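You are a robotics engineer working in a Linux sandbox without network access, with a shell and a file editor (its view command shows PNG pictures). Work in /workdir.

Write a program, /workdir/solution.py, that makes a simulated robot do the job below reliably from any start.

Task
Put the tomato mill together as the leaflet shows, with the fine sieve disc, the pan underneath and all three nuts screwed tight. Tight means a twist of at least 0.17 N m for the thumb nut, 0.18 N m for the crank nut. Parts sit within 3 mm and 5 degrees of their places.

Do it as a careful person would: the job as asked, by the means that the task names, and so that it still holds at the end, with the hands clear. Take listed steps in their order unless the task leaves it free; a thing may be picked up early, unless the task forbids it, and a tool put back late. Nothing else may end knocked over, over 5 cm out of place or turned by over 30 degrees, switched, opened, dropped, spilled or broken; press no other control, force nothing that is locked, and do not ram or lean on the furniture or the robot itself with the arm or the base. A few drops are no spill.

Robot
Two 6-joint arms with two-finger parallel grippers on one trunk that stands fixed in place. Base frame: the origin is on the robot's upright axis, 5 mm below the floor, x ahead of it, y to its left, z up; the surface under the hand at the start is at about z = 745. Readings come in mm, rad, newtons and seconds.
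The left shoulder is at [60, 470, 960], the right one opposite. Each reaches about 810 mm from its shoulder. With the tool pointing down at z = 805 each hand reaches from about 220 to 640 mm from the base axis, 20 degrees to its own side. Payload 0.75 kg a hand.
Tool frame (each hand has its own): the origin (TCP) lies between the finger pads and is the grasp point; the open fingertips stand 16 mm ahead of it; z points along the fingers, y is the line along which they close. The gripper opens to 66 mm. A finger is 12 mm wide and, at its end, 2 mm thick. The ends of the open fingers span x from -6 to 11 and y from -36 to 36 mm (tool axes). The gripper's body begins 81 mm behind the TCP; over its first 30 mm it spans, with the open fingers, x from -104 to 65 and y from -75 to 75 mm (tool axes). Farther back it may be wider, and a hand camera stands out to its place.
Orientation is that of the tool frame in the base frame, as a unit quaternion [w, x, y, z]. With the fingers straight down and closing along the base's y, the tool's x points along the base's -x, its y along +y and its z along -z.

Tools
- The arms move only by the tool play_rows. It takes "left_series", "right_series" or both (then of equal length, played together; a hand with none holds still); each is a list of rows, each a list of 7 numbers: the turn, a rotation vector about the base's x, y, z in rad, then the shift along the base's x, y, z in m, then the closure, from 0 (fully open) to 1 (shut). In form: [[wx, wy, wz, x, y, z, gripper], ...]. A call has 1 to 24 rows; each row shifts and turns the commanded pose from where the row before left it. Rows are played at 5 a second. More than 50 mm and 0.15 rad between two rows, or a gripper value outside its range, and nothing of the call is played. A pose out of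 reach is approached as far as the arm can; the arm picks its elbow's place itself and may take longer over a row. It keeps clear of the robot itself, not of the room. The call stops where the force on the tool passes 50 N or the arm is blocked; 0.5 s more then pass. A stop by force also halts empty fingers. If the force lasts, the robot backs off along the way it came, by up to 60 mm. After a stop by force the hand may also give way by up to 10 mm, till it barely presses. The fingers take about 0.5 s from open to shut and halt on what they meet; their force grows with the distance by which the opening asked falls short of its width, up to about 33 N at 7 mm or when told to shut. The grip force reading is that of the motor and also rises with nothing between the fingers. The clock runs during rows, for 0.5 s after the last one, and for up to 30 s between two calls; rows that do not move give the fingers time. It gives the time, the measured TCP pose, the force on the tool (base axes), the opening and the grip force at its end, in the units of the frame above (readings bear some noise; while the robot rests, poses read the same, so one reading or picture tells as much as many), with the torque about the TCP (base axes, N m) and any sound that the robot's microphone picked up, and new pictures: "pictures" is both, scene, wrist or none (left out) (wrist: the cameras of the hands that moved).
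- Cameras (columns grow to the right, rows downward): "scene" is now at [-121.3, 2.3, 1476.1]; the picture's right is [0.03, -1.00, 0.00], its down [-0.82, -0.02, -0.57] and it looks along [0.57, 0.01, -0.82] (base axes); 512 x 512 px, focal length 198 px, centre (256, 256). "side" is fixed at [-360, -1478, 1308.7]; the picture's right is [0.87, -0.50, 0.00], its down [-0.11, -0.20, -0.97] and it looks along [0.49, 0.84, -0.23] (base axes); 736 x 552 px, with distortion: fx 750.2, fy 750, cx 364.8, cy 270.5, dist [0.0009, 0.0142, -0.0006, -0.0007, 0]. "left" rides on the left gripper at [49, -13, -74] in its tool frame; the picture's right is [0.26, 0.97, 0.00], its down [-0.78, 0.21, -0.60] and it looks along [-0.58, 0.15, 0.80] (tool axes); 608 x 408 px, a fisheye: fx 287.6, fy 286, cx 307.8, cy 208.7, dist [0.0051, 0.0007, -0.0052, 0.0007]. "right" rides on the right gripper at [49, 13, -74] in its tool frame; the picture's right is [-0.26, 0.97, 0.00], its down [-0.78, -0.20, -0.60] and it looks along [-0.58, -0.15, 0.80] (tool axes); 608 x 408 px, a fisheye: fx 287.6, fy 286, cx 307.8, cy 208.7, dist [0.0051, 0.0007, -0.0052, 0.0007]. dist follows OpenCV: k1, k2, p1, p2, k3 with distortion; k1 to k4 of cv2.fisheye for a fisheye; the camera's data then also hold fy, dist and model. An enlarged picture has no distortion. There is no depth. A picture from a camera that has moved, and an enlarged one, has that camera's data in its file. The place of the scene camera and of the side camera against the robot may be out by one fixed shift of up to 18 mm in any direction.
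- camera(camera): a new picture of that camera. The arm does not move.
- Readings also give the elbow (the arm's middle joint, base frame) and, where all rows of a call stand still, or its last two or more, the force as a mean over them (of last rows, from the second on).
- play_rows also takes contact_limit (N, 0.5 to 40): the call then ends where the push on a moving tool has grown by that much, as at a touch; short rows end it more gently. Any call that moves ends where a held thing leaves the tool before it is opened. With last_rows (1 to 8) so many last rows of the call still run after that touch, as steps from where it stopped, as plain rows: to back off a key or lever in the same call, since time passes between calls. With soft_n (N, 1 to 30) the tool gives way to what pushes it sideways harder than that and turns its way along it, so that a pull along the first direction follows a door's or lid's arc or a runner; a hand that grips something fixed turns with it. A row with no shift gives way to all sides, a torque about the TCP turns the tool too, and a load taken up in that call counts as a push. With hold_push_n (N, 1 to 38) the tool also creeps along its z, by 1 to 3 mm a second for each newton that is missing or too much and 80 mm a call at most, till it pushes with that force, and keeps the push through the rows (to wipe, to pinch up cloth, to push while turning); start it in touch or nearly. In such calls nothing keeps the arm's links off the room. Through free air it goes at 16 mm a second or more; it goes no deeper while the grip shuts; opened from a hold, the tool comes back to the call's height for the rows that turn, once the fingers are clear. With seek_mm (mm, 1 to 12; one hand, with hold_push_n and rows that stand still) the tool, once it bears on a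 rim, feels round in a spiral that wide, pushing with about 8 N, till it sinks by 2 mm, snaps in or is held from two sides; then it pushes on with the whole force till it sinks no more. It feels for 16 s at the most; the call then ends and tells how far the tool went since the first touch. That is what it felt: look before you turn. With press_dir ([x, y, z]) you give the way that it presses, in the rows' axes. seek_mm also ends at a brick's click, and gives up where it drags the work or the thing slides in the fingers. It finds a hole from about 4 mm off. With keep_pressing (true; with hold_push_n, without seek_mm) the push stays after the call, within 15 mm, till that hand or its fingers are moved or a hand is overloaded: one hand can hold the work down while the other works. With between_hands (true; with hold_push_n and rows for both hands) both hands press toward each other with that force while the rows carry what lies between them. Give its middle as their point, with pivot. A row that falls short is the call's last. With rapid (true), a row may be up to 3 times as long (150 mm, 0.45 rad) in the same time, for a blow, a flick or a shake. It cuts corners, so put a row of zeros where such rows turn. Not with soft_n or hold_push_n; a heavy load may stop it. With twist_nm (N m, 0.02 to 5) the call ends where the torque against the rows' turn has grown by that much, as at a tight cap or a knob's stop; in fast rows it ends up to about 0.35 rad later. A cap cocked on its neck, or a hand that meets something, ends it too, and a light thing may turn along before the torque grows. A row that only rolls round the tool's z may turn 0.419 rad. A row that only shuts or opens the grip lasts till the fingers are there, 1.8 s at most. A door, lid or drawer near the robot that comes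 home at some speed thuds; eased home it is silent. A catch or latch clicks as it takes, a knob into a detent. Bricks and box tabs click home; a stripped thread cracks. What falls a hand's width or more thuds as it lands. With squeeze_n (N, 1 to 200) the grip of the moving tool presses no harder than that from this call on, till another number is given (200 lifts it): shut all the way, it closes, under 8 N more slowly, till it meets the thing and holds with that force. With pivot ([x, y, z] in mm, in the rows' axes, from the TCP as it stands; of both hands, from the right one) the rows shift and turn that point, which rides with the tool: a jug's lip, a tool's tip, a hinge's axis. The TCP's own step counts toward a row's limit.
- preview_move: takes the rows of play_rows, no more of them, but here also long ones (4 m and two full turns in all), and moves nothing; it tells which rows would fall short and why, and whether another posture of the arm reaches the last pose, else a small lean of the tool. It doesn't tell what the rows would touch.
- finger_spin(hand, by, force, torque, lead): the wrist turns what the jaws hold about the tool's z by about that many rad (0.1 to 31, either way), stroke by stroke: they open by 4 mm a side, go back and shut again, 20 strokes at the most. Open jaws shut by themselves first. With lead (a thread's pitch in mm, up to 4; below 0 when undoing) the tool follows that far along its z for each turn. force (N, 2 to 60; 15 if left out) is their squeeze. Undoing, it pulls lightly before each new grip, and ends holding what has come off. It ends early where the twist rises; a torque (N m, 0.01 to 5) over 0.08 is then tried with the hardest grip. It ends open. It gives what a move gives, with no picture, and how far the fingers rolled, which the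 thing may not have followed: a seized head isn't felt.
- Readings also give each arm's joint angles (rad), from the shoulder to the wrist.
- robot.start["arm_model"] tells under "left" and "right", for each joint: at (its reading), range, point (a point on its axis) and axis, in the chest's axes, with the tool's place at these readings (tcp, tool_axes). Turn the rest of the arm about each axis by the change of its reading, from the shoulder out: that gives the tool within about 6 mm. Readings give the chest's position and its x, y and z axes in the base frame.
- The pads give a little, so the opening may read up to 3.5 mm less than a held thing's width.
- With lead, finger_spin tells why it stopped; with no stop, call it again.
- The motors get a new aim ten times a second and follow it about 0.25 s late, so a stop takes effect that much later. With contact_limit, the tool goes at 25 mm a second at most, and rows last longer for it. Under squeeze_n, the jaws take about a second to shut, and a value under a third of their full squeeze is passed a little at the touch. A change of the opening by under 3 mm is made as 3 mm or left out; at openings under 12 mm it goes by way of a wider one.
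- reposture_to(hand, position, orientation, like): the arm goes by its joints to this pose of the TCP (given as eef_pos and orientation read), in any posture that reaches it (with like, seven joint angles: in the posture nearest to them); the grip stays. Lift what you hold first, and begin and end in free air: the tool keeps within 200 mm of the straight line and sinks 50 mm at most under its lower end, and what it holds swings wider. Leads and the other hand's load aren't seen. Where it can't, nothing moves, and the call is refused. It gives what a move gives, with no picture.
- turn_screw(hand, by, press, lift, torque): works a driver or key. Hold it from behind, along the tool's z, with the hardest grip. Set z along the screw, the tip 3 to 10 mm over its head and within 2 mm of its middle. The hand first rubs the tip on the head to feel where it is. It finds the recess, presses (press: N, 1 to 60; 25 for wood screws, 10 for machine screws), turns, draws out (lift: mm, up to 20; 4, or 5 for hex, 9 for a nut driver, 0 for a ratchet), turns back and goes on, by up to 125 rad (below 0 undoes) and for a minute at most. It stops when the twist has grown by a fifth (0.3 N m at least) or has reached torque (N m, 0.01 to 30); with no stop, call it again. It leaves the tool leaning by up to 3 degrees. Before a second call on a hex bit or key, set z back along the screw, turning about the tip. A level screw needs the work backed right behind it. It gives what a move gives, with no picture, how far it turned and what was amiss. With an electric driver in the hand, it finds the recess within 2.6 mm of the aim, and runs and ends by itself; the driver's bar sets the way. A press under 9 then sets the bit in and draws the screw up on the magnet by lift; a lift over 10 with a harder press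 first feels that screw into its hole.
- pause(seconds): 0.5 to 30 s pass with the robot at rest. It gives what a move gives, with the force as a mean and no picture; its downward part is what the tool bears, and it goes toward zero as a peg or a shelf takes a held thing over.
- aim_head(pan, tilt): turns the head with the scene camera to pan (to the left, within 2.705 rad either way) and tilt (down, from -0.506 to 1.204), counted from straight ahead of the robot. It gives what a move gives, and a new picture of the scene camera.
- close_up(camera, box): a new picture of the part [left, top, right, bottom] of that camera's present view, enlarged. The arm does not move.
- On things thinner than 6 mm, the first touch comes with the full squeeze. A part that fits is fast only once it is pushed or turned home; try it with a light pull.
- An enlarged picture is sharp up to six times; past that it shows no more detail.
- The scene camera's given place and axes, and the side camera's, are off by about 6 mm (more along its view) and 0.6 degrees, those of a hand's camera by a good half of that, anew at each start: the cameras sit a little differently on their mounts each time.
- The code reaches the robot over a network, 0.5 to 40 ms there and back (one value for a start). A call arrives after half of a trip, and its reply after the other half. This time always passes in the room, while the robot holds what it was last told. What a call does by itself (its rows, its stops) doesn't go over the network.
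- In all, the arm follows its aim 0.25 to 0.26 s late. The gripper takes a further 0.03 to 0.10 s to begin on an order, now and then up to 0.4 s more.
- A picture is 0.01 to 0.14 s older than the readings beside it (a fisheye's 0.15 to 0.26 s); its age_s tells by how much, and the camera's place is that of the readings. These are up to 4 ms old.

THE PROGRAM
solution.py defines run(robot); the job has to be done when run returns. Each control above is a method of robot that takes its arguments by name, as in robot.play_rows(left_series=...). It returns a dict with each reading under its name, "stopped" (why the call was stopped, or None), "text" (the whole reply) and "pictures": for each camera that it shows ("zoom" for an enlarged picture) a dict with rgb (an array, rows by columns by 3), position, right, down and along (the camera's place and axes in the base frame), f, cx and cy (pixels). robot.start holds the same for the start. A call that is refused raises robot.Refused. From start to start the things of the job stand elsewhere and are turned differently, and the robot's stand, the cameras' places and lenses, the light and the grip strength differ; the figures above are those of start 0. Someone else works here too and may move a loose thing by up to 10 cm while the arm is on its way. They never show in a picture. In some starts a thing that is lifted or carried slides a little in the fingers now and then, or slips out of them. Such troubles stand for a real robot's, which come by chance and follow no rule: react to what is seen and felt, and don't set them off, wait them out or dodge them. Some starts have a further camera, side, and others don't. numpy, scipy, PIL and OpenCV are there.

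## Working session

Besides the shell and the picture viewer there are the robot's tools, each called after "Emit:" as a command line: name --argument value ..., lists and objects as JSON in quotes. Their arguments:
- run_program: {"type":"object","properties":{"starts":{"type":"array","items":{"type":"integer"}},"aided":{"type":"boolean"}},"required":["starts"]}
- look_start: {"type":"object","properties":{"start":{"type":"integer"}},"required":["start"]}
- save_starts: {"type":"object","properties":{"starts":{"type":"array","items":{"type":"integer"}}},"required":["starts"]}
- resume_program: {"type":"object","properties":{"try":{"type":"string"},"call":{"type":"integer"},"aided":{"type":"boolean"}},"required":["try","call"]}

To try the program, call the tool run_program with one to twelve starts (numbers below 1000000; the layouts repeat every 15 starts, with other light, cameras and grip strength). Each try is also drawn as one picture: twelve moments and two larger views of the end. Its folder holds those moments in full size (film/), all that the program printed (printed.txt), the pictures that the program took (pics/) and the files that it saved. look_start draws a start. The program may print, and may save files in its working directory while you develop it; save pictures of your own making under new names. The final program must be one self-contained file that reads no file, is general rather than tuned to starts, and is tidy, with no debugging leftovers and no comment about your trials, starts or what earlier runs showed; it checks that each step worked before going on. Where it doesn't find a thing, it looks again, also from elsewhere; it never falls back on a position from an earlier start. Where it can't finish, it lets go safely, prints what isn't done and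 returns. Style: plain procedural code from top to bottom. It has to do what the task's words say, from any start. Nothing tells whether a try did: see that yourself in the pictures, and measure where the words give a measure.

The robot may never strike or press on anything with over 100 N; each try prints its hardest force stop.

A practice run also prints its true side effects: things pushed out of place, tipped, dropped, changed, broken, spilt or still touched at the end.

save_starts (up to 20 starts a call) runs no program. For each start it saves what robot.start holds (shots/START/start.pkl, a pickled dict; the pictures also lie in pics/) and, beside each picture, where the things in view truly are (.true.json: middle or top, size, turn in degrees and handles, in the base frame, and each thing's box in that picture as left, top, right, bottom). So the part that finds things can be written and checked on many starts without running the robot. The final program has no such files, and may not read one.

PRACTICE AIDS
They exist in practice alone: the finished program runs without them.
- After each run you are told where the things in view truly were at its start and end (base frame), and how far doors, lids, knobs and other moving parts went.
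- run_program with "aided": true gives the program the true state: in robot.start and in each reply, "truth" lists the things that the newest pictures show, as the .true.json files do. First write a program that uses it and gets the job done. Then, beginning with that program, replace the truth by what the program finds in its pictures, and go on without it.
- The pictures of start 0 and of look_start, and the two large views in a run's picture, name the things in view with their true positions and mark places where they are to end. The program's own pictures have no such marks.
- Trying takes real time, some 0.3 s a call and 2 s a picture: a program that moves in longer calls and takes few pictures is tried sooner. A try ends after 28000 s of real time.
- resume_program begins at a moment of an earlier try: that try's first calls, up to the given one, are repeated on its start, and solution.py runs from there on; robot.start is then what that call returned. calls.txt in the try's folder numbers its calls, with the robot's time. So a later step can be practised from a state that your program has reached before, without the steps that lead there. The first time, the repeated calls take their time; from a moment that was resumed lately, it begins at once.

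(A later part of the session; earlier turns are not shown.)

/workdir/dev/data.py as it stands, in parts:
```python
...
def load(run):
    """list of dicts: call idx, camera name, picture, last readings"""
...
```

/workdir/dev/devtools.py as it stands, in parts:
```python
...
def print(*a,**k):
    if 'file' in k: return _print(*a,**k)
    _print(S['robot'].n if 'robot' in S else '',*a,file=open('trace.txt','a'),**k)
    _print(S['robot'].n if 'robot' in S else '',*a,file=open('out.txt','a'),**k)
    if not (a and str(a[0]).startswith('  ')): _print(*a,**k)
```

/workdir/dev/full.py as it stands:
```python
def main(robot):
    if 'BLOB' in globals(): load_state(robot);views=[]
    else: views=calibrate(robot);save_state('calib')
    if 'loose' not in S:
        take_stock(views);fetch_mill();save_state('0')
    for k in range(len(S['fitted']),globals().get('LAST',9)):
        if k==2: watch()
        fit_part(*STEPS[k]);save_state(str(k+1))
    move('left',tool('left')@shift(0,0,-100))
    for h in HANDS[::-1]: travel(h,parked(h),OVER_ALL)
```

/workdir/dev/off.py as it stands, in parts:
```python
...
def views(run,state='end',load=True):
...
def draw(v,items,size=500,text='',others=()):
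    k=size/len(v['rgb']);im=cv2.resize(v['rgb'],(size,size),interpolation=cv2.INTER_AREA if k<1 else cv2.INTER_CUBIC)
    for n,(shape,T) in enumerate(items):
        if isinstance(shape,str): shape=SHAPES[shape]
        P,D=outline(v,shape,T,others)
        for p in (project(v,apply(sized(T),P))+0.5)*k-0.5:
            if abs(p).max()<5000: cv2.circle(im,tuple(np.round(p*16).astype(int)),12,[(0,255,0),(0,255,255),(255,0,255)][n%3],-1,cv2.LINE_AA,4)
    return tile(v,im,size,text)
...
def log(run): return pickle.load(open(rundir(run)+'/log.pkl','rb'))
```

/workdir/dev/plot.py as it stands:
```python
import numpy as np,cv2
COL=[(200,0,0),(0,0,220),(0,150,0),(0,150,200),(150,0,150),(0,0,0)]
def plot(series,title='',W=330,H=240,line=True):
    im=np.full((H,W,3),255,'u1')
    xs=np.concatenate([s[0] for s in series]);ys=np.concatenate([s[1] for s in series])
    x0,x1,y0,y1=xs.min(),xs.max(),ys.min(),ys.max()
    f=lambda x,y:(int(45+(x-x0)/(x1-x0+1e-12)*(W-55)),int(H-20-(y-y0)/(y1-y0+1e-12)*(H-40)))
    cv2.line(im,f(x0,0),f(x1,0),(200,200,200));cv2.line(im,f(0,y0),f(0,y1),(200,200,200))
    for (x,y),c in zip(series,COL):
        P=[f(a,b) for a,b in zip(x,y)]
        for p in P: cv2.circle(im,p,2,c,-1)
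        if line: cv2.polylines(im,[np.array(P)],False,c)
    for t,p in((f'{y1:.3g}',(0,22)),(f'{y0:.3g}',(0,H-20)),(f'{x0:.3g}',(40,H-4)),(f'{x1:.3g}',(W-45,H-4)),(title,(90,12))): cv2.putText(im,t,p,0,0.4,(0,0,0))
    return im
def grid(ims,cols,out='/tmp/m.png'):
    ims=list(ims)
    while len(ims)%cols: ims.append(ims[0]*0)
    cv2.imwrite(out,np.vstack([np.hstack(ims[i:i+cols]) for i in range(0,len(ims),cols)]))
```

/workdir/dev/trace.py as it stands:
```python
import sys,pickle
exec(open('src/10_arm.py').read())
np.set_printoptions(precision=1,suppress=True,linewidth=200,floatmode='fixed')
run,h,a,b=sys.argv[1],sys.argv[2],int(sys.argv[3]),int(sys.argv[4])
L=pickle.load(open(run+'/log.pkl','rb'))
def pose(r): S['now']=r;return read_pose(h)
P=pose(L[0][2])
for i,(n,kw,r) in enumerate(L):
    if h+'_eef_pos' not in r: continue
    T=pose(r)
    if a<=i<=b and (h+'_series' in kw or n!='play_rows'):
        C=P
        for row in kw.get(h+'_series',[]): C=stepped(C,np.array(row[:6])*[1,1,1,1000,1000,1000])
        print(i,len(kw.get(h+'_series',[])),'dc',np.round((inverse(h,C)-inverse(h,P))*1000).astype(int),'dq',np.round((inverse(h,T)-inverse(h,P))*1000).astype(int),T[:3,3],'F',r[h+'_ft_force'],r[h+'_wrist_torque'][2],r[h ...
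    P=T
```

Emit:
run_program --starts '[0,1,2,3,4,5]' --aided true

```text
start 0: the program crashed; ended at 263 s after 185 calls; force stops 0; side effects: none; picture: runs/022_start0/film.png
truly, at the start (base frame, mm): mill frame middle [499.0, 21.0, 828.0], turned -89.0 degrees; catch pan middle [554.0, 367.0, 778.0], turned -89.0 degrees; fine sieve disc middle [475.0, 216.0, 765.0], turned -89.0 degrees; paddle rotor middle [616.0, -200.0, 809.0], turned -99.0 degrees; coil spring middle [619.0, -335.0, 771.0], turned -99.0 degrees; cross bar middle [510.0, -236.0, 768.0], turned -99.0 degrees; crank middle [578.0, -290.0, 774.0], turned -99.0 degrees; thumb nut middle [460.0, -156.0, 761.0], turned -99.0 degrees; thumb nut middle [449.0, -222.0, 761.0], turned -99.0 degrees; crank nut middle [438.0, -292.0, 763.0], turned -99.0 degrees; crank board middle [542.0, -241.0, 758.0], turned -99.0 degrees
truly, at the end (base frame, mm): mill frame middle [272.0, -135.0, 828.0], turned 177.0 degrees; catch pan middle [281.0, 18.0, 767.0], turned 178.0 degrees; fine sieve disc middle [370.0, 199.0, 760.0], turned -147.0 degrees; paddle rotor middle [616.0, -200.0, 809.0], turned -99.0 degrees; coil spring middle [619.0, -335.0, 771.0], turned -99.0 degrees; cross bar middle [510.0, -236.0, 768.0], turned -99.0 degrees; crank middle [578.0, -290.0, 774.0], turned -99.0 degrees; thumb nut middle [460.0, -156.0, 761.0], turned -99.0 degrees; thumb nut middle [449.0, -222.0, 761.0], turned -99.0 degrees; crank nut middle [438.0, -292.0, 763.0], turned -99.0 degrees; pan board middle [541.0, 292.0, 750.0], turned -89.0 degrees; coarse sieve disc middle [610.0, 218.0, 766.0], turned -89.0 degrees; checked towel middle [517.0, -588.0, 767.0], its own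 corners [[489.0, -580.0, 746.0], [610.0, -531.0, 746.0], [622.0, -621.0, 746.0], [375.0, -690.0, 746.0]], 23% lying open; mill leaflet middle [792.0, 288.0, 878.0], turned -88.0 degrees
calib 145 [ 0.045 -0.067] 744.3552729707994
TROUBLE the disc is no longer where it was 136 [476.1 217.0 846.5 yaw 79.8 tilt 0.3 0.1]
TROUBLE the disc is no longer where it was 152 [372.0 198.8 800.4 yaw -11.6 tilt -0.3 0.1]
TROUBLE the disc is no longer where it was 168 [370.5 199.9 799.6 yaw -25.3 tilt -0.2 0.1]
TROUBLE the disc is no longer where it was 184 [372.2 197.8 800.9 yaw 157.8 tilt 0.1 0.1]
real 311 cpu 46
Traceback (most recent call last):
  File "solution.py", line 1282, in run
    main(R)
    ~~~~^^^
  File "solution.py", line 1254, in main
    fit_part(*STEPS[k]);save_state(str(k+1))
    ~~~~~~~~^^^^^^^^^^^
  File "solution.py", line 1205, in fit_part
    raise Trouble('the %s is not fitted' % name)
<run_path>.Trouble: the disc is not fitted

start 1: the program crashed; ended at 127 s after 68 calls; force stops 0; side effects: mill frame is still touched; picture: runs/022_start1/film.png
truly, at the start (base frame, mm): mill frame middle [609.0, 85.0, 830.0], turned -84.0 degrees; catch pan middle [565.0, 436.0, 778.0], turned -86.0 degrees; fine sieve disc middle [487.0, 281.0, 765.0], turned -86.0 degrees; paddle rotor middle [621.0, -135.0, 811.0], turned -95.0 degrees; coil spring middle [633.0, -271.0, 773.0], turned -95.0 degrees; cross bar middle [516.0, -178.0, 770.0], turned -95.0 degrees; crank middle [588.0, -228.0, 775.0], turned -95.0 degrees; thumb nut middle [461.0, -101.0, 763.0], turned -95.0 degrees; thumb nut middle [455.0, -168.0, 763.0], turned -95.0 degrees; crank nut middle [448.0, -240.0, 764.0], turned -95.0 degrees; crank board middle [550.0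, -182.0, 760.0], turned -95.0 degrees
truly, at the end (base frame, mm): mill frame middle [299.0, 45.0, 830.0], turned -90.0 degrees; catch pan middle [565.0, 436.0, 778.0], turned -86.0 degrees; fine sieve disc middle [487.0, 281.0, 765.0], turned -86.0 degrees; paddle rotor middle [621.0, -135.0, 811.0], turned -95.0 degrees; coil spring middle [633.0, -271.0, 773.0], turned -95.0 degrees; cross bar middle [516.0, -178.0, 770.0], turned -95.0 degrees; crank middle [588.0, -228.0, 775.0], turned -95.0 degrees; thumb nut middle [461.0, -101.0, 763.0], turned -95.0 degrees; thumb nut middle [455.0, -168.0, 763.0], turned -95.0 degrees; crank nut middle [448.0, -240.0, 764.0], turned -95.0 degrees; checked towel middle [578.0, -519.0, 769.0], its own corners [[549.0, -513.0, 747.0], [668.0, -457.0, 747.0], [684.0, -547.0, 747.0], [442.0, -629.0, 748.0]], 23% lying open; crank board middle [550.0, -182.0, 760.0], turned -95.0 degrees
calib 138 [-0.541  0.051] 745.460480841939
real 188 cpu 39
Traceback (most recent call last):
  File "solution.py", line 1282, in run
    main(R)
    ~~~~^^^
  File "solution.py", line 1251, in main
    take_stock(views);fetch_mill();save_state('0')
                      ~~~~~~~~~~^^
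  File "solution.py", line 1011, in fetch_mill
    slide_mill('left', rim, 5.5, [home @ shift((300 - home[0, 3]) / home[0, 0], 0, 0)])
    ~~~~~~~~~~^^^^^^^^^^^^^^^^^^^^^^^^^^^^^^^^^^^^^^^^^^^^^^^^^^^^^^^^^^^^^^^^^^^^^^^^^
  File "solution.py", line 846, in slide_mill
    move(hand, *[eased(hand, stepped(mill, between(mill, aim) * k) @ grip) for k in np.linspace(0.2, 1, 5)],
    ~~~~^^^^^^^^^^^^^^^^^^^^^^^^^^^^^^^^^^^^^^^^^^^^^^^^^^^^^^^^^^^^^^^^^^^^^^^^^^^^^^^^^^^^^^^^^^^^^^^^^^^^
  File "solution.py", line 202, in move
    play(hand, aims, rest)
    ~~~~^^^^^^^^^^^^^^^^^^
  File "solution.py", line 180, in play
    raise Trouble('the %s arm stopped: %s' % (hand, S['now']['stopped'] or 'out of reach'))
<run_path>.Trouble: the left arm stopped: out of reach

start 2: the program crashed; ended at 284 s after 197 calls; force stops 1, the hardest at 50 N; side effects: none; picture: runs/022_start2/film.png
truly, at the start (base frame, mm): mill frame middle [585.0, 72.0, 816.0], turned -92.0 degrees; catch pan middle [546.0, 431.0, 766.0], turned -86.0 degrees; fine sieve disc middle [469.0, 276.0, 753.0], turned -86.0 degrees; paddle rotor middle [627.0, -131.0, 798.0], turned -81.0 degrees; coil spring middle [672.0, -258.0, 760.0], turned -81.0 degrees; cross bar middle [538.0, -198.0, 757.0], turned -81.0 degrees; crank middle [619.0, -228.0, 763.0], turned -81.0 degrees; thumb nut middle [466.0, -138.0, 750.0], turned -81.0 degrees; thumb nut middle [476.0, -204.0, 750.0], turned -81.0 degrees; crank nut middle [488.0, -274.0, 752.0], turned -81.0 degrees; crank board middle [571.0, -193.0, 747.0], turned -81.0 degrees; pan board middle [535.0, 355.0, 739.0], turned -86.0 degrees; coarse sieve disc middle [613.0, 285.0, 755.0], turned -86.0 degrees; checked towel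 middle [558.0, -524.0, 756.0], its own corners [[529.0, -518.0, 735.0], [648.0, -462.0, 735.0], [664.0, -551.0, 735.0], [421.0, -633.0, 735.0]], 23% lying open
truly, at the end (base frame, mm): mill frame middle [278.0, -140.0, 816.0], turned -180.0 degrees; catch pan middle [277.0, 16.0, 756.0], turned 179.0 degrees; fine sieve disc middle [281.0, -33.0, 787.0], turned -132.0 degrees; paddle rotor middle [615.0, -94.0, 797.0], turned -104.0 degrees; coil spring middle [671.0, -258.0, 760.0], turned -81.0 degrees; cross bar middle [536.0, -199.0, 757.0], turned -81.0 degrees; crank middle [618.0, -229.0, 763.0], turned -81.0 degrees; thumb nut middle [464.0, -139.0, 750.0], turned -81.0 degrees; thumb nut middle [475.0, -204.0, 750.0], turned -81.0 degrees; crank nut middle [487.0, -274.0, 752.0], turned -81.0 degrees; pan board middle [535.0, 355.0, 739.0], turned -86.0 degrees; checked towel middle [558.0, -524.0, 756.0], its own corners [[529.0, -518.0, 735.0], [648.0, -462.0, 735.0], [664.0, -551.0, 735.0], [421.0, -633.0, 735.0]], 23% lying open; coarse sieve disc middle [613.0, 285.0, 755.0], turned -86.0 degrees
calib 121 [-0.468  0.168] 732.8108315488395
TROUBLE the right arm stopped: stopped in row 3 (right hand): the force on the tool passed its limit at 50 N (the readings are from after the stop); the commanded pose is now the measured one 188 [618.2 -137.4 842.8 yaw 27.2 tilt 18.7 10.0]
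real 330 cpu 42
Traceback (most recent call last):
  File "solution.py", line 1282, in run
    main(R)
    ~~~~^^^
  File "solution.py", line 1254, in main
    fit_part(*STEPS[k]);save_state(str(k+1))
    ~~~~~~~~^^^^^^^^^^^
  File "solution.py", line 1198, in fit_part
    pick(hand, name, S['loose'][name].pop(0), seat())
                     ~~~~~~~~~~~~~~~~~~~~^^^
IndexError: pop from empty list

start 3: the program crashed; ended at 805 s after 725 calls; force stops 0; side effects: none; picture: runs/022_start3/film.png
truly, at the start (base frame, mm): mill frame middle [519.0, 35.0, 818.0], turned -90.0 degrees; catch pan middle [561.0, 381.0, 766.0], turned -90.0 degrees; fine sieve disc middle [475.0, 242.0, 753.0], turned -90.0 degrees; paddle rotor middle [567.0, -179.0, 799.0], turned -89.0 degrees; coil spring middle [593.0, -313.0, 761.0], turned -89.0 degrees; cross bar middle [467.0, -233.0, 758.0], turned -89.0 degrees; crank middle [544.0, -275.0, 763.0], turned -89.0 degrees; thumb nut middle [404.0, -162.0, 751.0], turned -89.0 degrees; thumb nut middle [405.0, -229.0, 751.0], turned -89.0 degrees; crank nut middle [406.0, -301.0, 752.0], turned -89.0 degrees; crank board middle [501.0, -233.0, 748.0], turned -89.0 degrees; coarse sieve disc middle [618.0, 241.0, 755.0], turned -90.0 degrees; pan board middle [546.0, 311.0, 739.0], turned -90.0 degrees
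truly, at the end (base frame, mm): mill frame middle [287.0, -56.0, 818.0], turned 172.0 degrees; catch pan middle [293.0, -21.0, 765.0], turned 172.0 degrees; fine sieve disc middle [287.0, -56.0, 819.0], turned -130.0 degrees; paddle rotor middle [288.0, -56.0, 866.0], turned -63.0 degrees; coil spring middle [288.0, -56.0, 865.0], turned -54.0 degrees; cross bar middle [287.0, -56.0, 886.0], turned 173.0 degrees; crank middle [544.0, -275.0, 763.0], turned -89.0 degrees; thumb nut middle [200.0, -44.0, 897.0], turned 19.0 degrees; thumb nut middle [374.0, -68.0, 897.0], turned -24.0 degrees; crank nut middle [406.0, -301.0, 752.0], turned -89.0 degrees; checked towel middle [509.0, -568.0, 757.0], its own corners [[481.0, -560.0, 736.0], [603.0, -512.0, 736.0], [613.0, -602.0, 736.0], [366.0, -668.0, 736.0]], 23% lying open; pan board middle [546.0, 311.0, 739.0], turned -90.0 degrees; coarse sieve disc middle [618.0, 241.0, 755.0], turned -90.0 degrees
calib 147 [ 0.085 -0.008] 734.2776499769166
TROUBLE the right arm stopped: stopped in row 1 (right hand): the held thing left the tool; the commanded pose is now the measured one 716 [373.0 -49.1 910.0 yaw 153.8 tilt 0.7 0.4]
real 1063 cpu 60
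Traceback (most recent call last):
  File "solution.py", line 1282, in run
    main(R)
    ~~~~^^^
  File "solution.py", line 1254, in main
    fit_part(*STEPS[k]);save_state(str(k+1))
    ~~~~~~~~^^^^^^^^^^^
  File "solution.py", line 1198, in fit_part
    pick(hand, name, S['loose'][name].pop(0), seat())
                     ~~~~~~~~~~~~~~~~~~~~^^^
IndexError: pop from empty list

start 4: the program crashed; ended at 173 s after 93 calls; force stops 0; side effects: mill frame is still touched; picture: runs/022_start4/film.png
truly, at the start (base frame, mm): mill frame middle [618.0, 81.0, 823.0], turned -104.0 degrees; catch pan middle [629.0, 423.0, 772.0], turned -96.0 degrees; fine sieve disc middle [538.0, 290.0, 759.0], turned -96.0 degrees; paddle rotor middle [613.0, -138.0, 804.0], turned -91.0 degrees; coil spring middle [634.0, -271.0, 766.0], turned -91.0 degrees; cross bar middle [512.0, -189.0, 763.0], turned -91.0 degrees; crank middle [587.0, -233.0, 769.0], turned -91.0 degrees; thumb nut middle [452.0, -117.0, 756.0], turned -91.0 degrees; thumb nut middle [451.0, -183.0, 756.0], turned -91.0 degrees; crank nut middle [449.0, -254.0, 758.0], turned -91.0 degrees; crank board middle [545.0, -189.0, 753.0], turned -91.0 degrees; checked towel middle [484.0, -517.0, 762.0], its own corners [[457.0, -506.0, 741.0], [583.0, -471.0, 741.0], [584.0, -562.0, 741.0], [331.0, -602.0, 741.0]], 23% lying open
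truly, at the end (base frame, mm): mill frame middle [279.0, -32.0, 839.0], turned -164.0 degrees; catch pan middle [629.0, 423.0, 772.0], turned -96.0 degrees; fine sieve disc middle [538.0, 290.0, 759.0], turned -96.0 degrees; paddle rotor middle [613.0, -138.0, 804.0], turned -91.0 degrees; coil spring middle [634.0, -271.0, 766.0], turned -91.0 degrees; cross bar middle [512.0, -189.0, 763.0], turned -91.0 degrees; crank middle [587.0, -233.0, 769.0], turned -91.0 degrees; thumb nut middle [452.0, -117.0, 756.0], turned -91.0 degrees; thumb nut middle [451.0, -183.0, 756.0], turned -91.0 degrees; crank nut middle [449.0, -254.0, 758.0], turned -91.0 degrees; crank board middle [545.0, -189.0, 753.0], turned -91.0 degrees
calib 134 [-0.333 -0.096] 739.195675088112
real 232 cpu 45
Traceback (most recent call last):
  File "solution.py", line 1282, in run
    main(R)
    ~~~~^^^
  File "solution.py", line 1251, in main
    take_stock(views);fetch_mill();save_state('0')
                      ~~~~~~~~~~^^
  File "solution.py", line 1013, in fetch_mill
    slide_mill('right', ear, 24 * S['scale'], [shift(290, S['at']['frame'][1, 3], home[2, 3]) @ rz(-92),
    ~~~~~~~~~~^^^^^^^^^^^^^^^^^^^^^^^^^^^^^^^^^^^^^^^^^^^^^^^^^^^^^^^^^^^^^^^^^^^^^^^^^^^^^^^^^^^^^^^^^^
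  File "solution.py", line 848, in slide_mill
    mill = see_gripped_mill(hand, grip)
  File "solution.py", line 830, in see_gripped_mill
    return see_mill(hand, [pivot @ rz(angle) @ shift(*-grip[:2, 3], 0) for angle in range(-24, 25, 2)], 12)
  File "solution.py", line 822, in see_mill
    raise Trouble('the mill is not where it was expected')
<run_path>.Trouble: the mill is not where it was expected

start 5: the program crashed; ended at 712 s after 620 calls; force stops 0; side effects: none; picture: runs/022_start5/film.png
truly, at the start (base frame, mm): mill frame middle [523.0, -68.0, 823.0], turned -98.0 degrees; catch pan middle [605.0, 281.0, 770.0], turned -99.0 degrees; fine sieve disc middle [496.0, 143.0, 756.0], turned -99.0 degrees; paddle rotor middle [564.0, -278.0, 804.0], turned -101.0 degrees; coil spring middle [563.0, -419.0, 765.0], turned -101.0 degrees; cross bar middle [452.0, -312.0, 761.0], turned -101.0 degrees; crank middle [521.0, -370.0, 767.0], turned -101.0 degrees; thumb nut middle [403.0, -227.0, 754.0], turned -101.0 degrees; thumb nut middle [390.0, -295.0, 754.0], turned -101.0 degrees; crank nut middle [376.0, -368.0, 756.0], turned -101.0 degrees; crank board middle [486.0, -318.0, 751.0], turned -101.0 degrees; checked towel middle [416.0, -657.0, 759.0], its own corners [[389.0, -645.0, 738.0], [517.0, -616.0, 738.0], [513.0, -706.0, 738.0], [259.0, -735.0, 738.0]], 23% lying open
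truly, at the end (base frame, mm): mill frame middle [267.0, -31.0, 823.0], turned 179.0 degrees; catch pan middle [267.0, 5.0, 769.0], turned 179.0 degrees; fine sieve disc middle [268.0, -30.0, 825.0], turned -119.0 degrees; paddle rotor middle [268.0, -31.0, 873.0], turned -56.0 degrees; coil spring middle [268.0, -30.0, 872.0], turned -37.0 degrees; cross bar middle [268.0, -30.0, 894.0], turned 179.0 degrees; crank middle [519.0, -371.0, 767.0], turned -101.0 degrees; thumb nut middle [399.0, -76.0, 744.0], turned 7.0 degrees; thumb nut middle [176.0, -29.0, 905.0], turned 16.0 degrees; crank nut middle [373.0, -369.0, 756.0], turned -101.0 degrees; checked towel middle [416.0, -657.0, 759.0], its own corners [[389.0, -645.0, 738.0], [517.0, -616.0, 738.0], [513.0, -706.0, 738.0], [259.0, -735.0, 738.0]], 23% lying open; pan board middle [579.0, 207.0, 742.0], turned -99.0 degrees; crank board middle [484.0, -319.0, 751.0], turned -101.0 degrees; coarse sieve disc middle [641.0, 121.0, 757.0], turned -99.0 degrees
calib 147 [ 0.007 -0.017] 737.1641702533512
TROUBLE the thumb nut is not on its thread 611 [363.6 -43.5 927.3 yaw -17.7 tilt -0.2 -0.0]
real 924 cpu 50
Traceback (most recent call last):
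  File "solution.py", line 1282, in run
    main(R)
    ~~~~^^^
  File "solution.py", line 1254, in main
    fit_part(*STEPS[k]);save_state(str(k+1))
    ~~~~~~~~^^^^^^^^^^^
  File "solution.py", line 1198, in fit_part
    pick(hand, name, S['loose'][name].pop(0), seat())
                     ~~~~~~~~~~~~~~~~~~~~^^^
IndexError: pop from empty list
```

```bash
cd /workdir; for s in 0 2; do echo "== $s"; head -21 runs/022_start$s/out.txt | cut -c1-110; done; for s in 1 4; do echo "== $s"; cat runs/022_start$s/out.txt | cut -c1-110; done; for s in 3 5; do echo "== $s"; grep mill runs/022_start$s/out.txt | cut -c1-110; done
```

```text
== 0
51 calib 145 [ 0.045 -0.067] 744.3552729707994
58   mill scene 0.8 [500.6 21.0 744.7 yaw 0.7 tilt 0.0 0.0] 66.1 66.1
67   mill left 0.79 [318.9 25.6 744.7 yaw -2.9 tilt 0.0 0.0] 3.9 66.1
69   mill left 0.79 [303.7 19.7 744.7 yaw -0.5 tilt 0.0 0.0] 3.9 66.1
76   mill scene 0.89 [304.3 19.0 744.7 yaw -0.5 tilt 0.0 0.0] 25.8 66.1
77   mill scene 0.88 [304.3 19.0 744.7 yaw -0.5 tilt -0.0 0.0] 25.8 66.1
85   mill right 0.66 [280.1 43.4 744.7 yaw -76.7 tilt 0.0 -0.0] 25.8 24.9
87   mill right 0.7 [292.7 17.2 744.7 yaw -93.5 tilt 0.0 -0.0] 25.8 23.2
89   mill right 0.53 [275.9 -20.3 744.7 yaw -84.0 tilt 0.0 -0.0] 25.8 22.4
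91   mill right 0.6 [279.4 -35.3 744.7 yaw -91.7 tilt 0.0 -0.0] 25.8 21.8
97   mill scene 0.71 [279.3 -35.3 744.7 yaw -91.6 tilt 0.0 -0.0] 25.8 43.7
102   see pan 0.83 0.77 [594.9 367.8 755.7 yaw 0.4 tilt 0.0 -0.1]
104   see pan 0.69 [594.9 367.8 755.7 yaw 0.4 tilt 0.0 -0.1] [-0.278  0.479  1.875  0.182  0.584 -0.419]
110   held pan 0.28 [-0.0 -0.2 -0.2 yaw -0.2 tilt -0.9 -0.3] 16.5
115   held pan 0.32 [0.1 -0.3 -0.4 yaw -0.1 tilt -0.4 -0.3] 16.5
117   held pan 0.24 [-0.0 -0.2 -0.2 yaw -0.9 tilt -0.7 -0.5] 16.5
118   frame ['left'] 0.27 [280.2 -35.5 744.6 yaw -95.7 tilt 0.0 -0.0]
124   lowered -1.6 [3.4 1.8] 2
129   frame ['left'] 0.21 [278.8 -34.2 744.4 yaw -96.9 tilt 0.0 -0.1]
130   FITTED pan 0.16 [10.3 -4.9 8.6 yaw 1.5 tilt -2.4 -0.4]
136   see disc 0.06 0.07 [472.7 211.4 755.9 yaw 0.0 tilt 0.0 0.0]
== 2
51 calib 121 [-0.468  0.168] 732.8108315488395
58   mill scene 0.76 [584.9 70.0 735.2 yaw -1.6 tilt -0.0 0.0] 65.9 65.9
66   mill left 0.68 [297.8 83.4 735.2 yaw -4.7 tilt -0.0 -0.0] 3.8 65.9
73   mill scene 0.77 [297.5 82.6 735.2 yaw -5.7 tilt -0.0 0.0] 25.9 65.9
74   mill scene 0.77 [297.5 82.6 735.2 yaw -5.7 tilt -0.0 0.0] 25.9 65.9
82   mill right 0.61 [287.9 84.0 735.2 yaw -89.3 tilt 0.0 -0.0] 25.9 22.1
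84   mill right 0.43 [274.1 -32.8 735.2 yaw -89.3 tilt -0.0 0.0] 25.9 21.8
90   mill scene 0.67 [274.6 -33.0 735.2 yaw -89.5 tilt -0.0 0.0] 25.9 43.5
95   see pan 0.81 0.81 [582.7 430.9 746.0 yaw 3.7 tilt -0.0 -0.0]
97   see pan 0.79 [583.0 430.9 745.6 yaw 3.7 tilt -0.2 -0.1] [-0.118  0.442  1.998  0.096  0.447 -0.245]
104   held pan 0.24 [0.3 -0.2 -0.1 yaw -0.0 tilt -0.4 -1.4] 16.6
109   held pan 0.32 [0.6 -0.2 -0.1 yaw -0.2 tilt 1.0 -1.0] 16.6
111   held pan 0.43 [0.0 -0.4 -0.2 yaw -0.3 tilt -0.1 -0.6] 16.6
112   frame ['left'] 0.21 [276.2 -33.4 735.2 yaw -91.7 tilt -0.0 0.0]
115   rub at 6.8
126   lowered -5.2 [ 1.  -0.7] 0
131   frame ['left'] 0.17 [276.1 -32.7 735.3 yaw -91.6 tilt 0.0 0.0]
132   FITTED pan 0.34 [0.6 -3.2 3.9 yaw -0.3 tilt -0.7 0.7]
138   see disc 0.79 0.75 [468.5 273.1 746.2 yaw -1.8 tilt -0.0 0.0]
140   see disc 0.63 [468.5 273.1 745.8 yaw -0.2 tilt -0.0 0.0] [-0.437  0.642  1.649 -0.027  0.852 -0.045]
146   held disc 0.84 [0.0 -1.8 -1.0 yaw 0.0 tilt -0.5 0.2] 14.7
== 1
51 calib 138 [-0.541  0.051] 745.460480841939
58   mill scene 0.72 [609.6 83.3 746.8 yaw 6.4 tilt -0.0 0.0] 65.9 65.9
67   mill left 0.75 [301.5 48.8 746.8 yaw 0.3 tilt 0.0 0.0] 4.2 65.9
68 real 188 cpu 39
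== 4
51 calib 134 [-0.333 -0.096] 739.195675088112
58   mill scene 0.82 [620.1 83.4 739.0 yaw -14.4 tilt 0.0 -0.0] 65.9 65.9
68   mill left 0.4 [316.1 161.9 739.0 yaw -15.6 tilt 0.0 0.0] 3.8 65.9
70   mill left 0.37 [305.0 165.4 739.0 yaw -14.8 tilt -0.0 0.0] 3.8 65.9
76   mill scene 0.83 [303.0 169.2 739.0 yaw -14.5 tilt -0.0 -0.0] 25.5 65.9
77   mill scene 0.82 [303.0 169.1 739.0 yaw -14.5 tilt -0.0 -0.0] 25.5 65.9
84   mill right 0.52 [279.4 198.2 739.0 yaw -71.6 tilt 0.0 0.0] 25.5 27.0
86   mill right 0.53 [282.3 188.7 739.0 yaw -82.5 tilt 0.0 -0.0] 25.5 27.0
88   mill right 0.52 [291.8 172.9 739.0 yaw -89.6 tilt -0.0 -0.0] 25.5 24.6
91   mill right 0.23 [289.5 -19.5 739.0 yaw -89.7 tilt -0.0 0.0] 25.5 24.9
93   mill right 0.15 [279.5 -8.1 739.0 yaw -73.6 tilt 0.0 0.0] 25.5 24.9
93 real 232 cpu 45
== 3
58   mill scene 0.79 [520.2 36.6 734.9 yaw 0.2 tilt -0.0 0.0] 66.0 66.0
66   mill left 0.81 [323.9 56.1 734.9 yaw 4.4 tilt 0.0 0.0] 4.8 66.0
68   mill left 0.8 [307.5 39.2 734.9 yaw 1.2 tilt -0.0 0.0] 4.8 66.0
70   mill left 0.8 [299.2 34.7 734.9 yaw -1.4 tilt 0.0 0.0] 4.8 66.0
77   mill scene 0.85 [299.4 35.5 734.9 yaw -1.2 tilt -0.0 0.0] 25.8 66.0
78   mill scene 0.84 [299.4 35.5 734.9 yaw -1.2 tilt -0.0 0.0] 25.8 66.0
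88   mill right 0.59 [271.5 64.9 734.9 yaw -74.2 tilt -0.0 0.0] 25.8 25.8
90   mill right 0.79 [292.0 36.5 734.9 yaw -92.0 tilt -0.0 0.0] 25.8 24.5
92   mill right 0.32 [274.6 -8.2 734.9 yaw -78.7 tilt 0.0 -0.0] 25.8 24.1
94   mill right 0.5 [275.3 -22.9 734.9 yaw -84.2 tilt -0.0 -0.0] 25.8 25.2
96   mill right 0.51 [288.8 -43.3 734.9 yaw -94.4 tilt -0.0 -0.0] 25.8 23.8
102   mill scene 0.71 [288.1 -43.1 734.9 yaw -93.4 tilt -0.0 -0.0] 25.8 43.9
== 5
58   mill scene 0.77 [524.2 -73.4 738.2 yaw -8.2 tilt -0.0 -0.0] 65.9 65.9
68   mill left 0.79 [321.8 -36.1 738.2 yaw -9.6 tilt -0.0 0.0] 4.5 65.9
70   mill left 0.84 [305.8 -40.2 738.2 yaw -8.2 tilt -0.0 0.0] 4.5 65.9
77   mill scene 0.77 [306.1 -40.1 738.2 yaw -8.1 tilt -0.0 0.0] 25.3 65.9
78   mill scene 0.79 [306.2 -40.1 738.2 yaw -8.1 tilt -0.0 0.0] 25.3 65.9
87   mill right 0.63 [281.5 -17.6 738.2 yaw -78.4 tilt 0.0 -0.0] 25.3 25.9
89   mill right 0.73 [290.1 -35.1 738.2 yaw -90.5 tilt 0.0 -0.0] 25.3 25.3
91   mill right 0.68 [289.9 -36.6 738.2 yaw -90.3 tilt 0.0 -0.0] 25.3 23.7
93   mill right 0.45 [290.6 -35.6 738.2 yaw -91.0 tilt -0.0 -0.0] 25.3 23.7
95   mill right 0.48 [271.3 -34.5 738.2 yaw -92.4 tilt 0.0 -0.0] 25.3 23.4
101   mill scene 0.68 [271.2 -34.5 738.2 yaw -92.2 tilt -0.0 -0.0] 25.3 45.4
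```

```bash
cd /workdir && python3 dev/trace.py runs/022_start0 left 109 128;  python3 dev/trace.py runs/022_start1 left 60 70; python3 dev/trace.py runs/022_start4 right 79 95; python3 - <<'E'
import pickle
L=pickle.load(open('/workdir/runs/022_start1/log.pkl','rb'))
print(L[-1][2]['text'].split('tilt')[-1], L[-1][2]['left_joint angles'], L[-3][2]['left_joint angles'])
for s in (0,4):
    V=pickle.load(open('/workdir/runs/022_start%d/views.pkl'%s,'rb'));print([(v['id'],v['call']) for v in V[30:52]])
E
cat > /tmp/a.py <<'E'
exec(open('/workdir/dev/off.py').read())
ims=[]
for r,calls in (('22_0',(110,115,117,118,129)),('22_4',(88,91,93))):
    for v in views(r):
        if v['call'] in calls:
            F={n:(N,f) for n,T,N,f in v['fits'] if n!='?'}
            ims.append(draw(v,[(n,F[n][0]) for n in F],400,'c%d '%v['call']))
grid(ims,4)
E
python3 /tmp/a.py
```

```text
109 7 dc [  0 -91 -22 -22  83  19] dq [  0 -63 -11 -23  81  26] [491.0 366.7 818.3] F [0.9, -0.6, -8.9] -0.1 16.5 
111 4 dc [  0 -73 -21 -20  98  23] dq [  0 -70 -22 -17  93  18] [489.9 367.0 851.6] F [1.7, -0.6, -10.1] -0.04 16.5 
112 14 dc [-463 -252  421 -360  -78 1407] dq [-419 -259  384 -410   -8 1469] [286.0 233.8 853.7] F [7.9, -5.7, -5.6] -0.09 16.5 
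113 4 dc [  -4  167   41  -89 -181  110] dq [  -6  140   47  -85 -185  101] [284.1 231.8 801.9] F [2.1, 0.7, 4.0] -0.13 16.5 
114 1 dc [0 0 0 0 0 0] dq [0 0 0 0 0 0] [284.1 231.8 801.8] F [1.7, 0.5, 5.1] -0.12 16.5 
116 17 dc [-308  286 -531  174  179 -483] dq [-287  290 -511  182  179 -479] [288.9  78.9 797.5] F [-5.7, 15.6, 3.7] 0.12 16.5 
119 1 dc [-13   4  18   4 -43  43] dq [ -6   2   7  -1 -37  33] [289.6  74.4 795.9] F [1.9, 5.5, 5.2] 0.03 16.5 
120 1 dc [-8  3 -3  7 -6 14] dq [-2  4  1  1 -7 20] [289.4  73.7 794.2] F [-1.2, 11.4, 4.1] 0.18 16.5 
121 1 dc [-7  3 -5  2 -5  2] dq [-11   8  -5  16   2  -8] [286.7  72.0 791.7] F [-2.5, 13.2, 3.7] 0.13 16.5 
122 1 dc [  2   8   4 -11 -13  10] dq [ -4   6   2 -14 -12  18] [284.5  69.7 789.1] F [-2.1, 11.4, 4.9] -0.01 16.5 
123 1 dc [ 8  6 -6 -3 -1 -1] dq [  0   4  -2  -4 -10  11] [285.4  67.8 788.0] F [-1.8, 9.1, 4.6] -0.09 16.5 
124 1 dc [ 11   5 -11  -1  28  -7] dq [  2   5 -14  -5  24  -6] [285.1  67.6 788.5] F [-5.4, 9.4, 3.1] 0.04 16.5 
125 1 dc [ -4 -12   0   1   3   5] dq [ 0 -1  0  0  2 -2] [284.8  68.0 788.6] F [-0.4, 3.5, -1.3] 0.11 16.5 
126 2 dc [0 0 0 0 0 0] dq [-13   1  -6   2   1  -3] [280.5  63.7 789.3] F [-1.0, 2.8, -1.0] 0.11 26.3 
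127 2 dc [0 0 0 0 0 0] dq [0 0 0 0 0 3] [280.5  63.8 789.4] F [-1.1, 1.1, 0.0] -0.05 50.4 
128 9 dc [  63 -194  166  -12   39   81] dq [  60 -184  154  -16   41   84] [278.8 109.3 830.5] F [5.1, -9.3, -5.5] 0.0 50.4 
60 21 dc [ -800  1065 -1148   252  -253 -2273] dq [ -797  1080 -1160   255  -224 -2273] [525.0  97.6 995.1] F [-11.4, 11.7, -2.1] 0.04 31.0 
61 4 dc [  -4    9  213   18 -206  -48] dq [  -6    3  214   24 -212  -55] [522.9  96.1 929.9] F [1.4, -1.1, 3.8] 0.05 31.0 
62 4 dc [ 18  81 -35   0 -61   7] dq [ 11  79 -24   1 -51   5] [534.6  92.4 893.8] F [-10.7, 10.1, 0.9] 0.08 31.0 
63 1 dc [ 3  0 -7 -2  1  2] dq [  4   0  -1   1 -11  -1] [537.8  92.6 895.0] F [-1.3, 1.1, 1.4] 0.05 31.0 
64 2 dc [0 0 0 0 0 0] dq [  5   3  -3  -8   3 -21] [538.7  94.0 893.8] F [-7.2, 7.1, -0.8] 0.2 3.8 
65 24 dc [-360 -397  663  141 -154 -480] dq [-341 -366  646  157 -144 -469] [343.1  77.1 893.1] F [9.1, -10.6, -6.4] 0.07 3.8 
66 15 dc [-228   80 -108  -65  346  -96] dq [-236   43  -96  -59  344 -110] [235.5  62.7 897.5] F [-1.3, 11.6, -4.0] 0.04 4.2 
68 17 dc [ -47 -224  430  360 -609 5678] dq [ -31 -127  233  103 -327 -158] [227.8  57.8 893.5] F [2.7, -14.0, -6.7] 0.11 4.2 
79 19 dc [ 1243  1252 -1507   -25    53   -98] dq [ 1244  1210 -1401   -28     1   -89] [278.0  79.3 985.5] F [-8.4, -19.9, -4.5] -0.01 50.0 
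80 4 dc [  -3  212 -214    6  134   -1] dq [  -1  243 -274    8  158   -5] [278.5  83.7 924.1] F [-5.1, -9.5, -0.3] -0.03 50.0 
81 4 dc [  -1  -83  238   -3 -185    6] dq [  -2  -51  226    0 -174    2] [280.3  85.2 887.2] F [10.0, 26.8, -0.5] -0.01 50.0 
82 2 dc [0 0 0 0 0 0] dq [  1   6 -12   1   8   1] [279.5  85.7 887.4] F [6.8, 19.6, -0.4] 0.07 24.5 
83 23 dc [ 150  -10  125   53 -435 1479] dq [ 171   35   -3  -10 -313 1447] [194.9 172.4 879.3] F [-3.8, -13.6, -0.2] 0.68 27.0 
85 14 dc [-25 -70  81  17 -73 258] dq [  5 -20  47  14 -64 237] [190.2 178.5 879.8] F [0.3, 18.4, -1.6] 0.88 27.0 
87 15 dc [-20   3  -9   3  23 111] dq [ -9   4 -21 -12  28 100] [197.6 175.2 882.9] F [-2.2, 1.5, -2.5] 1.01 24.6 
89 24 dc [ -10 -512  949  -10  -62 -429] dq [ -59 -543  926    1  -54 -382] [188.9  -6.5 891.1] F [2.9, 17.6, -4.1] 0.43 25.1 
90 5 dc [ -7 -48  85   0 -35  -4] dq [ -5 -46  76  -2 -31 -23] [187.6 -20.9 891.2] F [2.7, 16.8, -5.3] 0.63 24.9 
92 9 dc [ 13 -33  57   6 -23  48] dq [  5 -40  67   0 -25  73] [182.0 -33.2 890.8] F [4.5, 16.0, -3.5] 0.39 24.9 
: [0.0, 0.848] [1.351, 0.316, 0.0, 1.777, -0.471, 0.948, 3.037] [1.319, 0.445, 0.0, 1.541, -0.368, 1.276, 2.878]
[(30, 56), (31, 57), (32, 58), (33, 67), (34, 69), (35, 76), (36, 77), (37, 85), (38, 87), (39, 89), (40, 91), (41, 97), (42, 102), (43, 104), (44, 110), (45, 115), (46, 117), (47, 118), (48, 129), (49, 130), (50, 136), (51, 140)]
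[(30, 56), (31, 57), (32, 58), (33, 68), (34, 70), (35, 76), (36, 77), (37, 84), (38, 86), (39, 88), (40, 91), (41, 93)]
```

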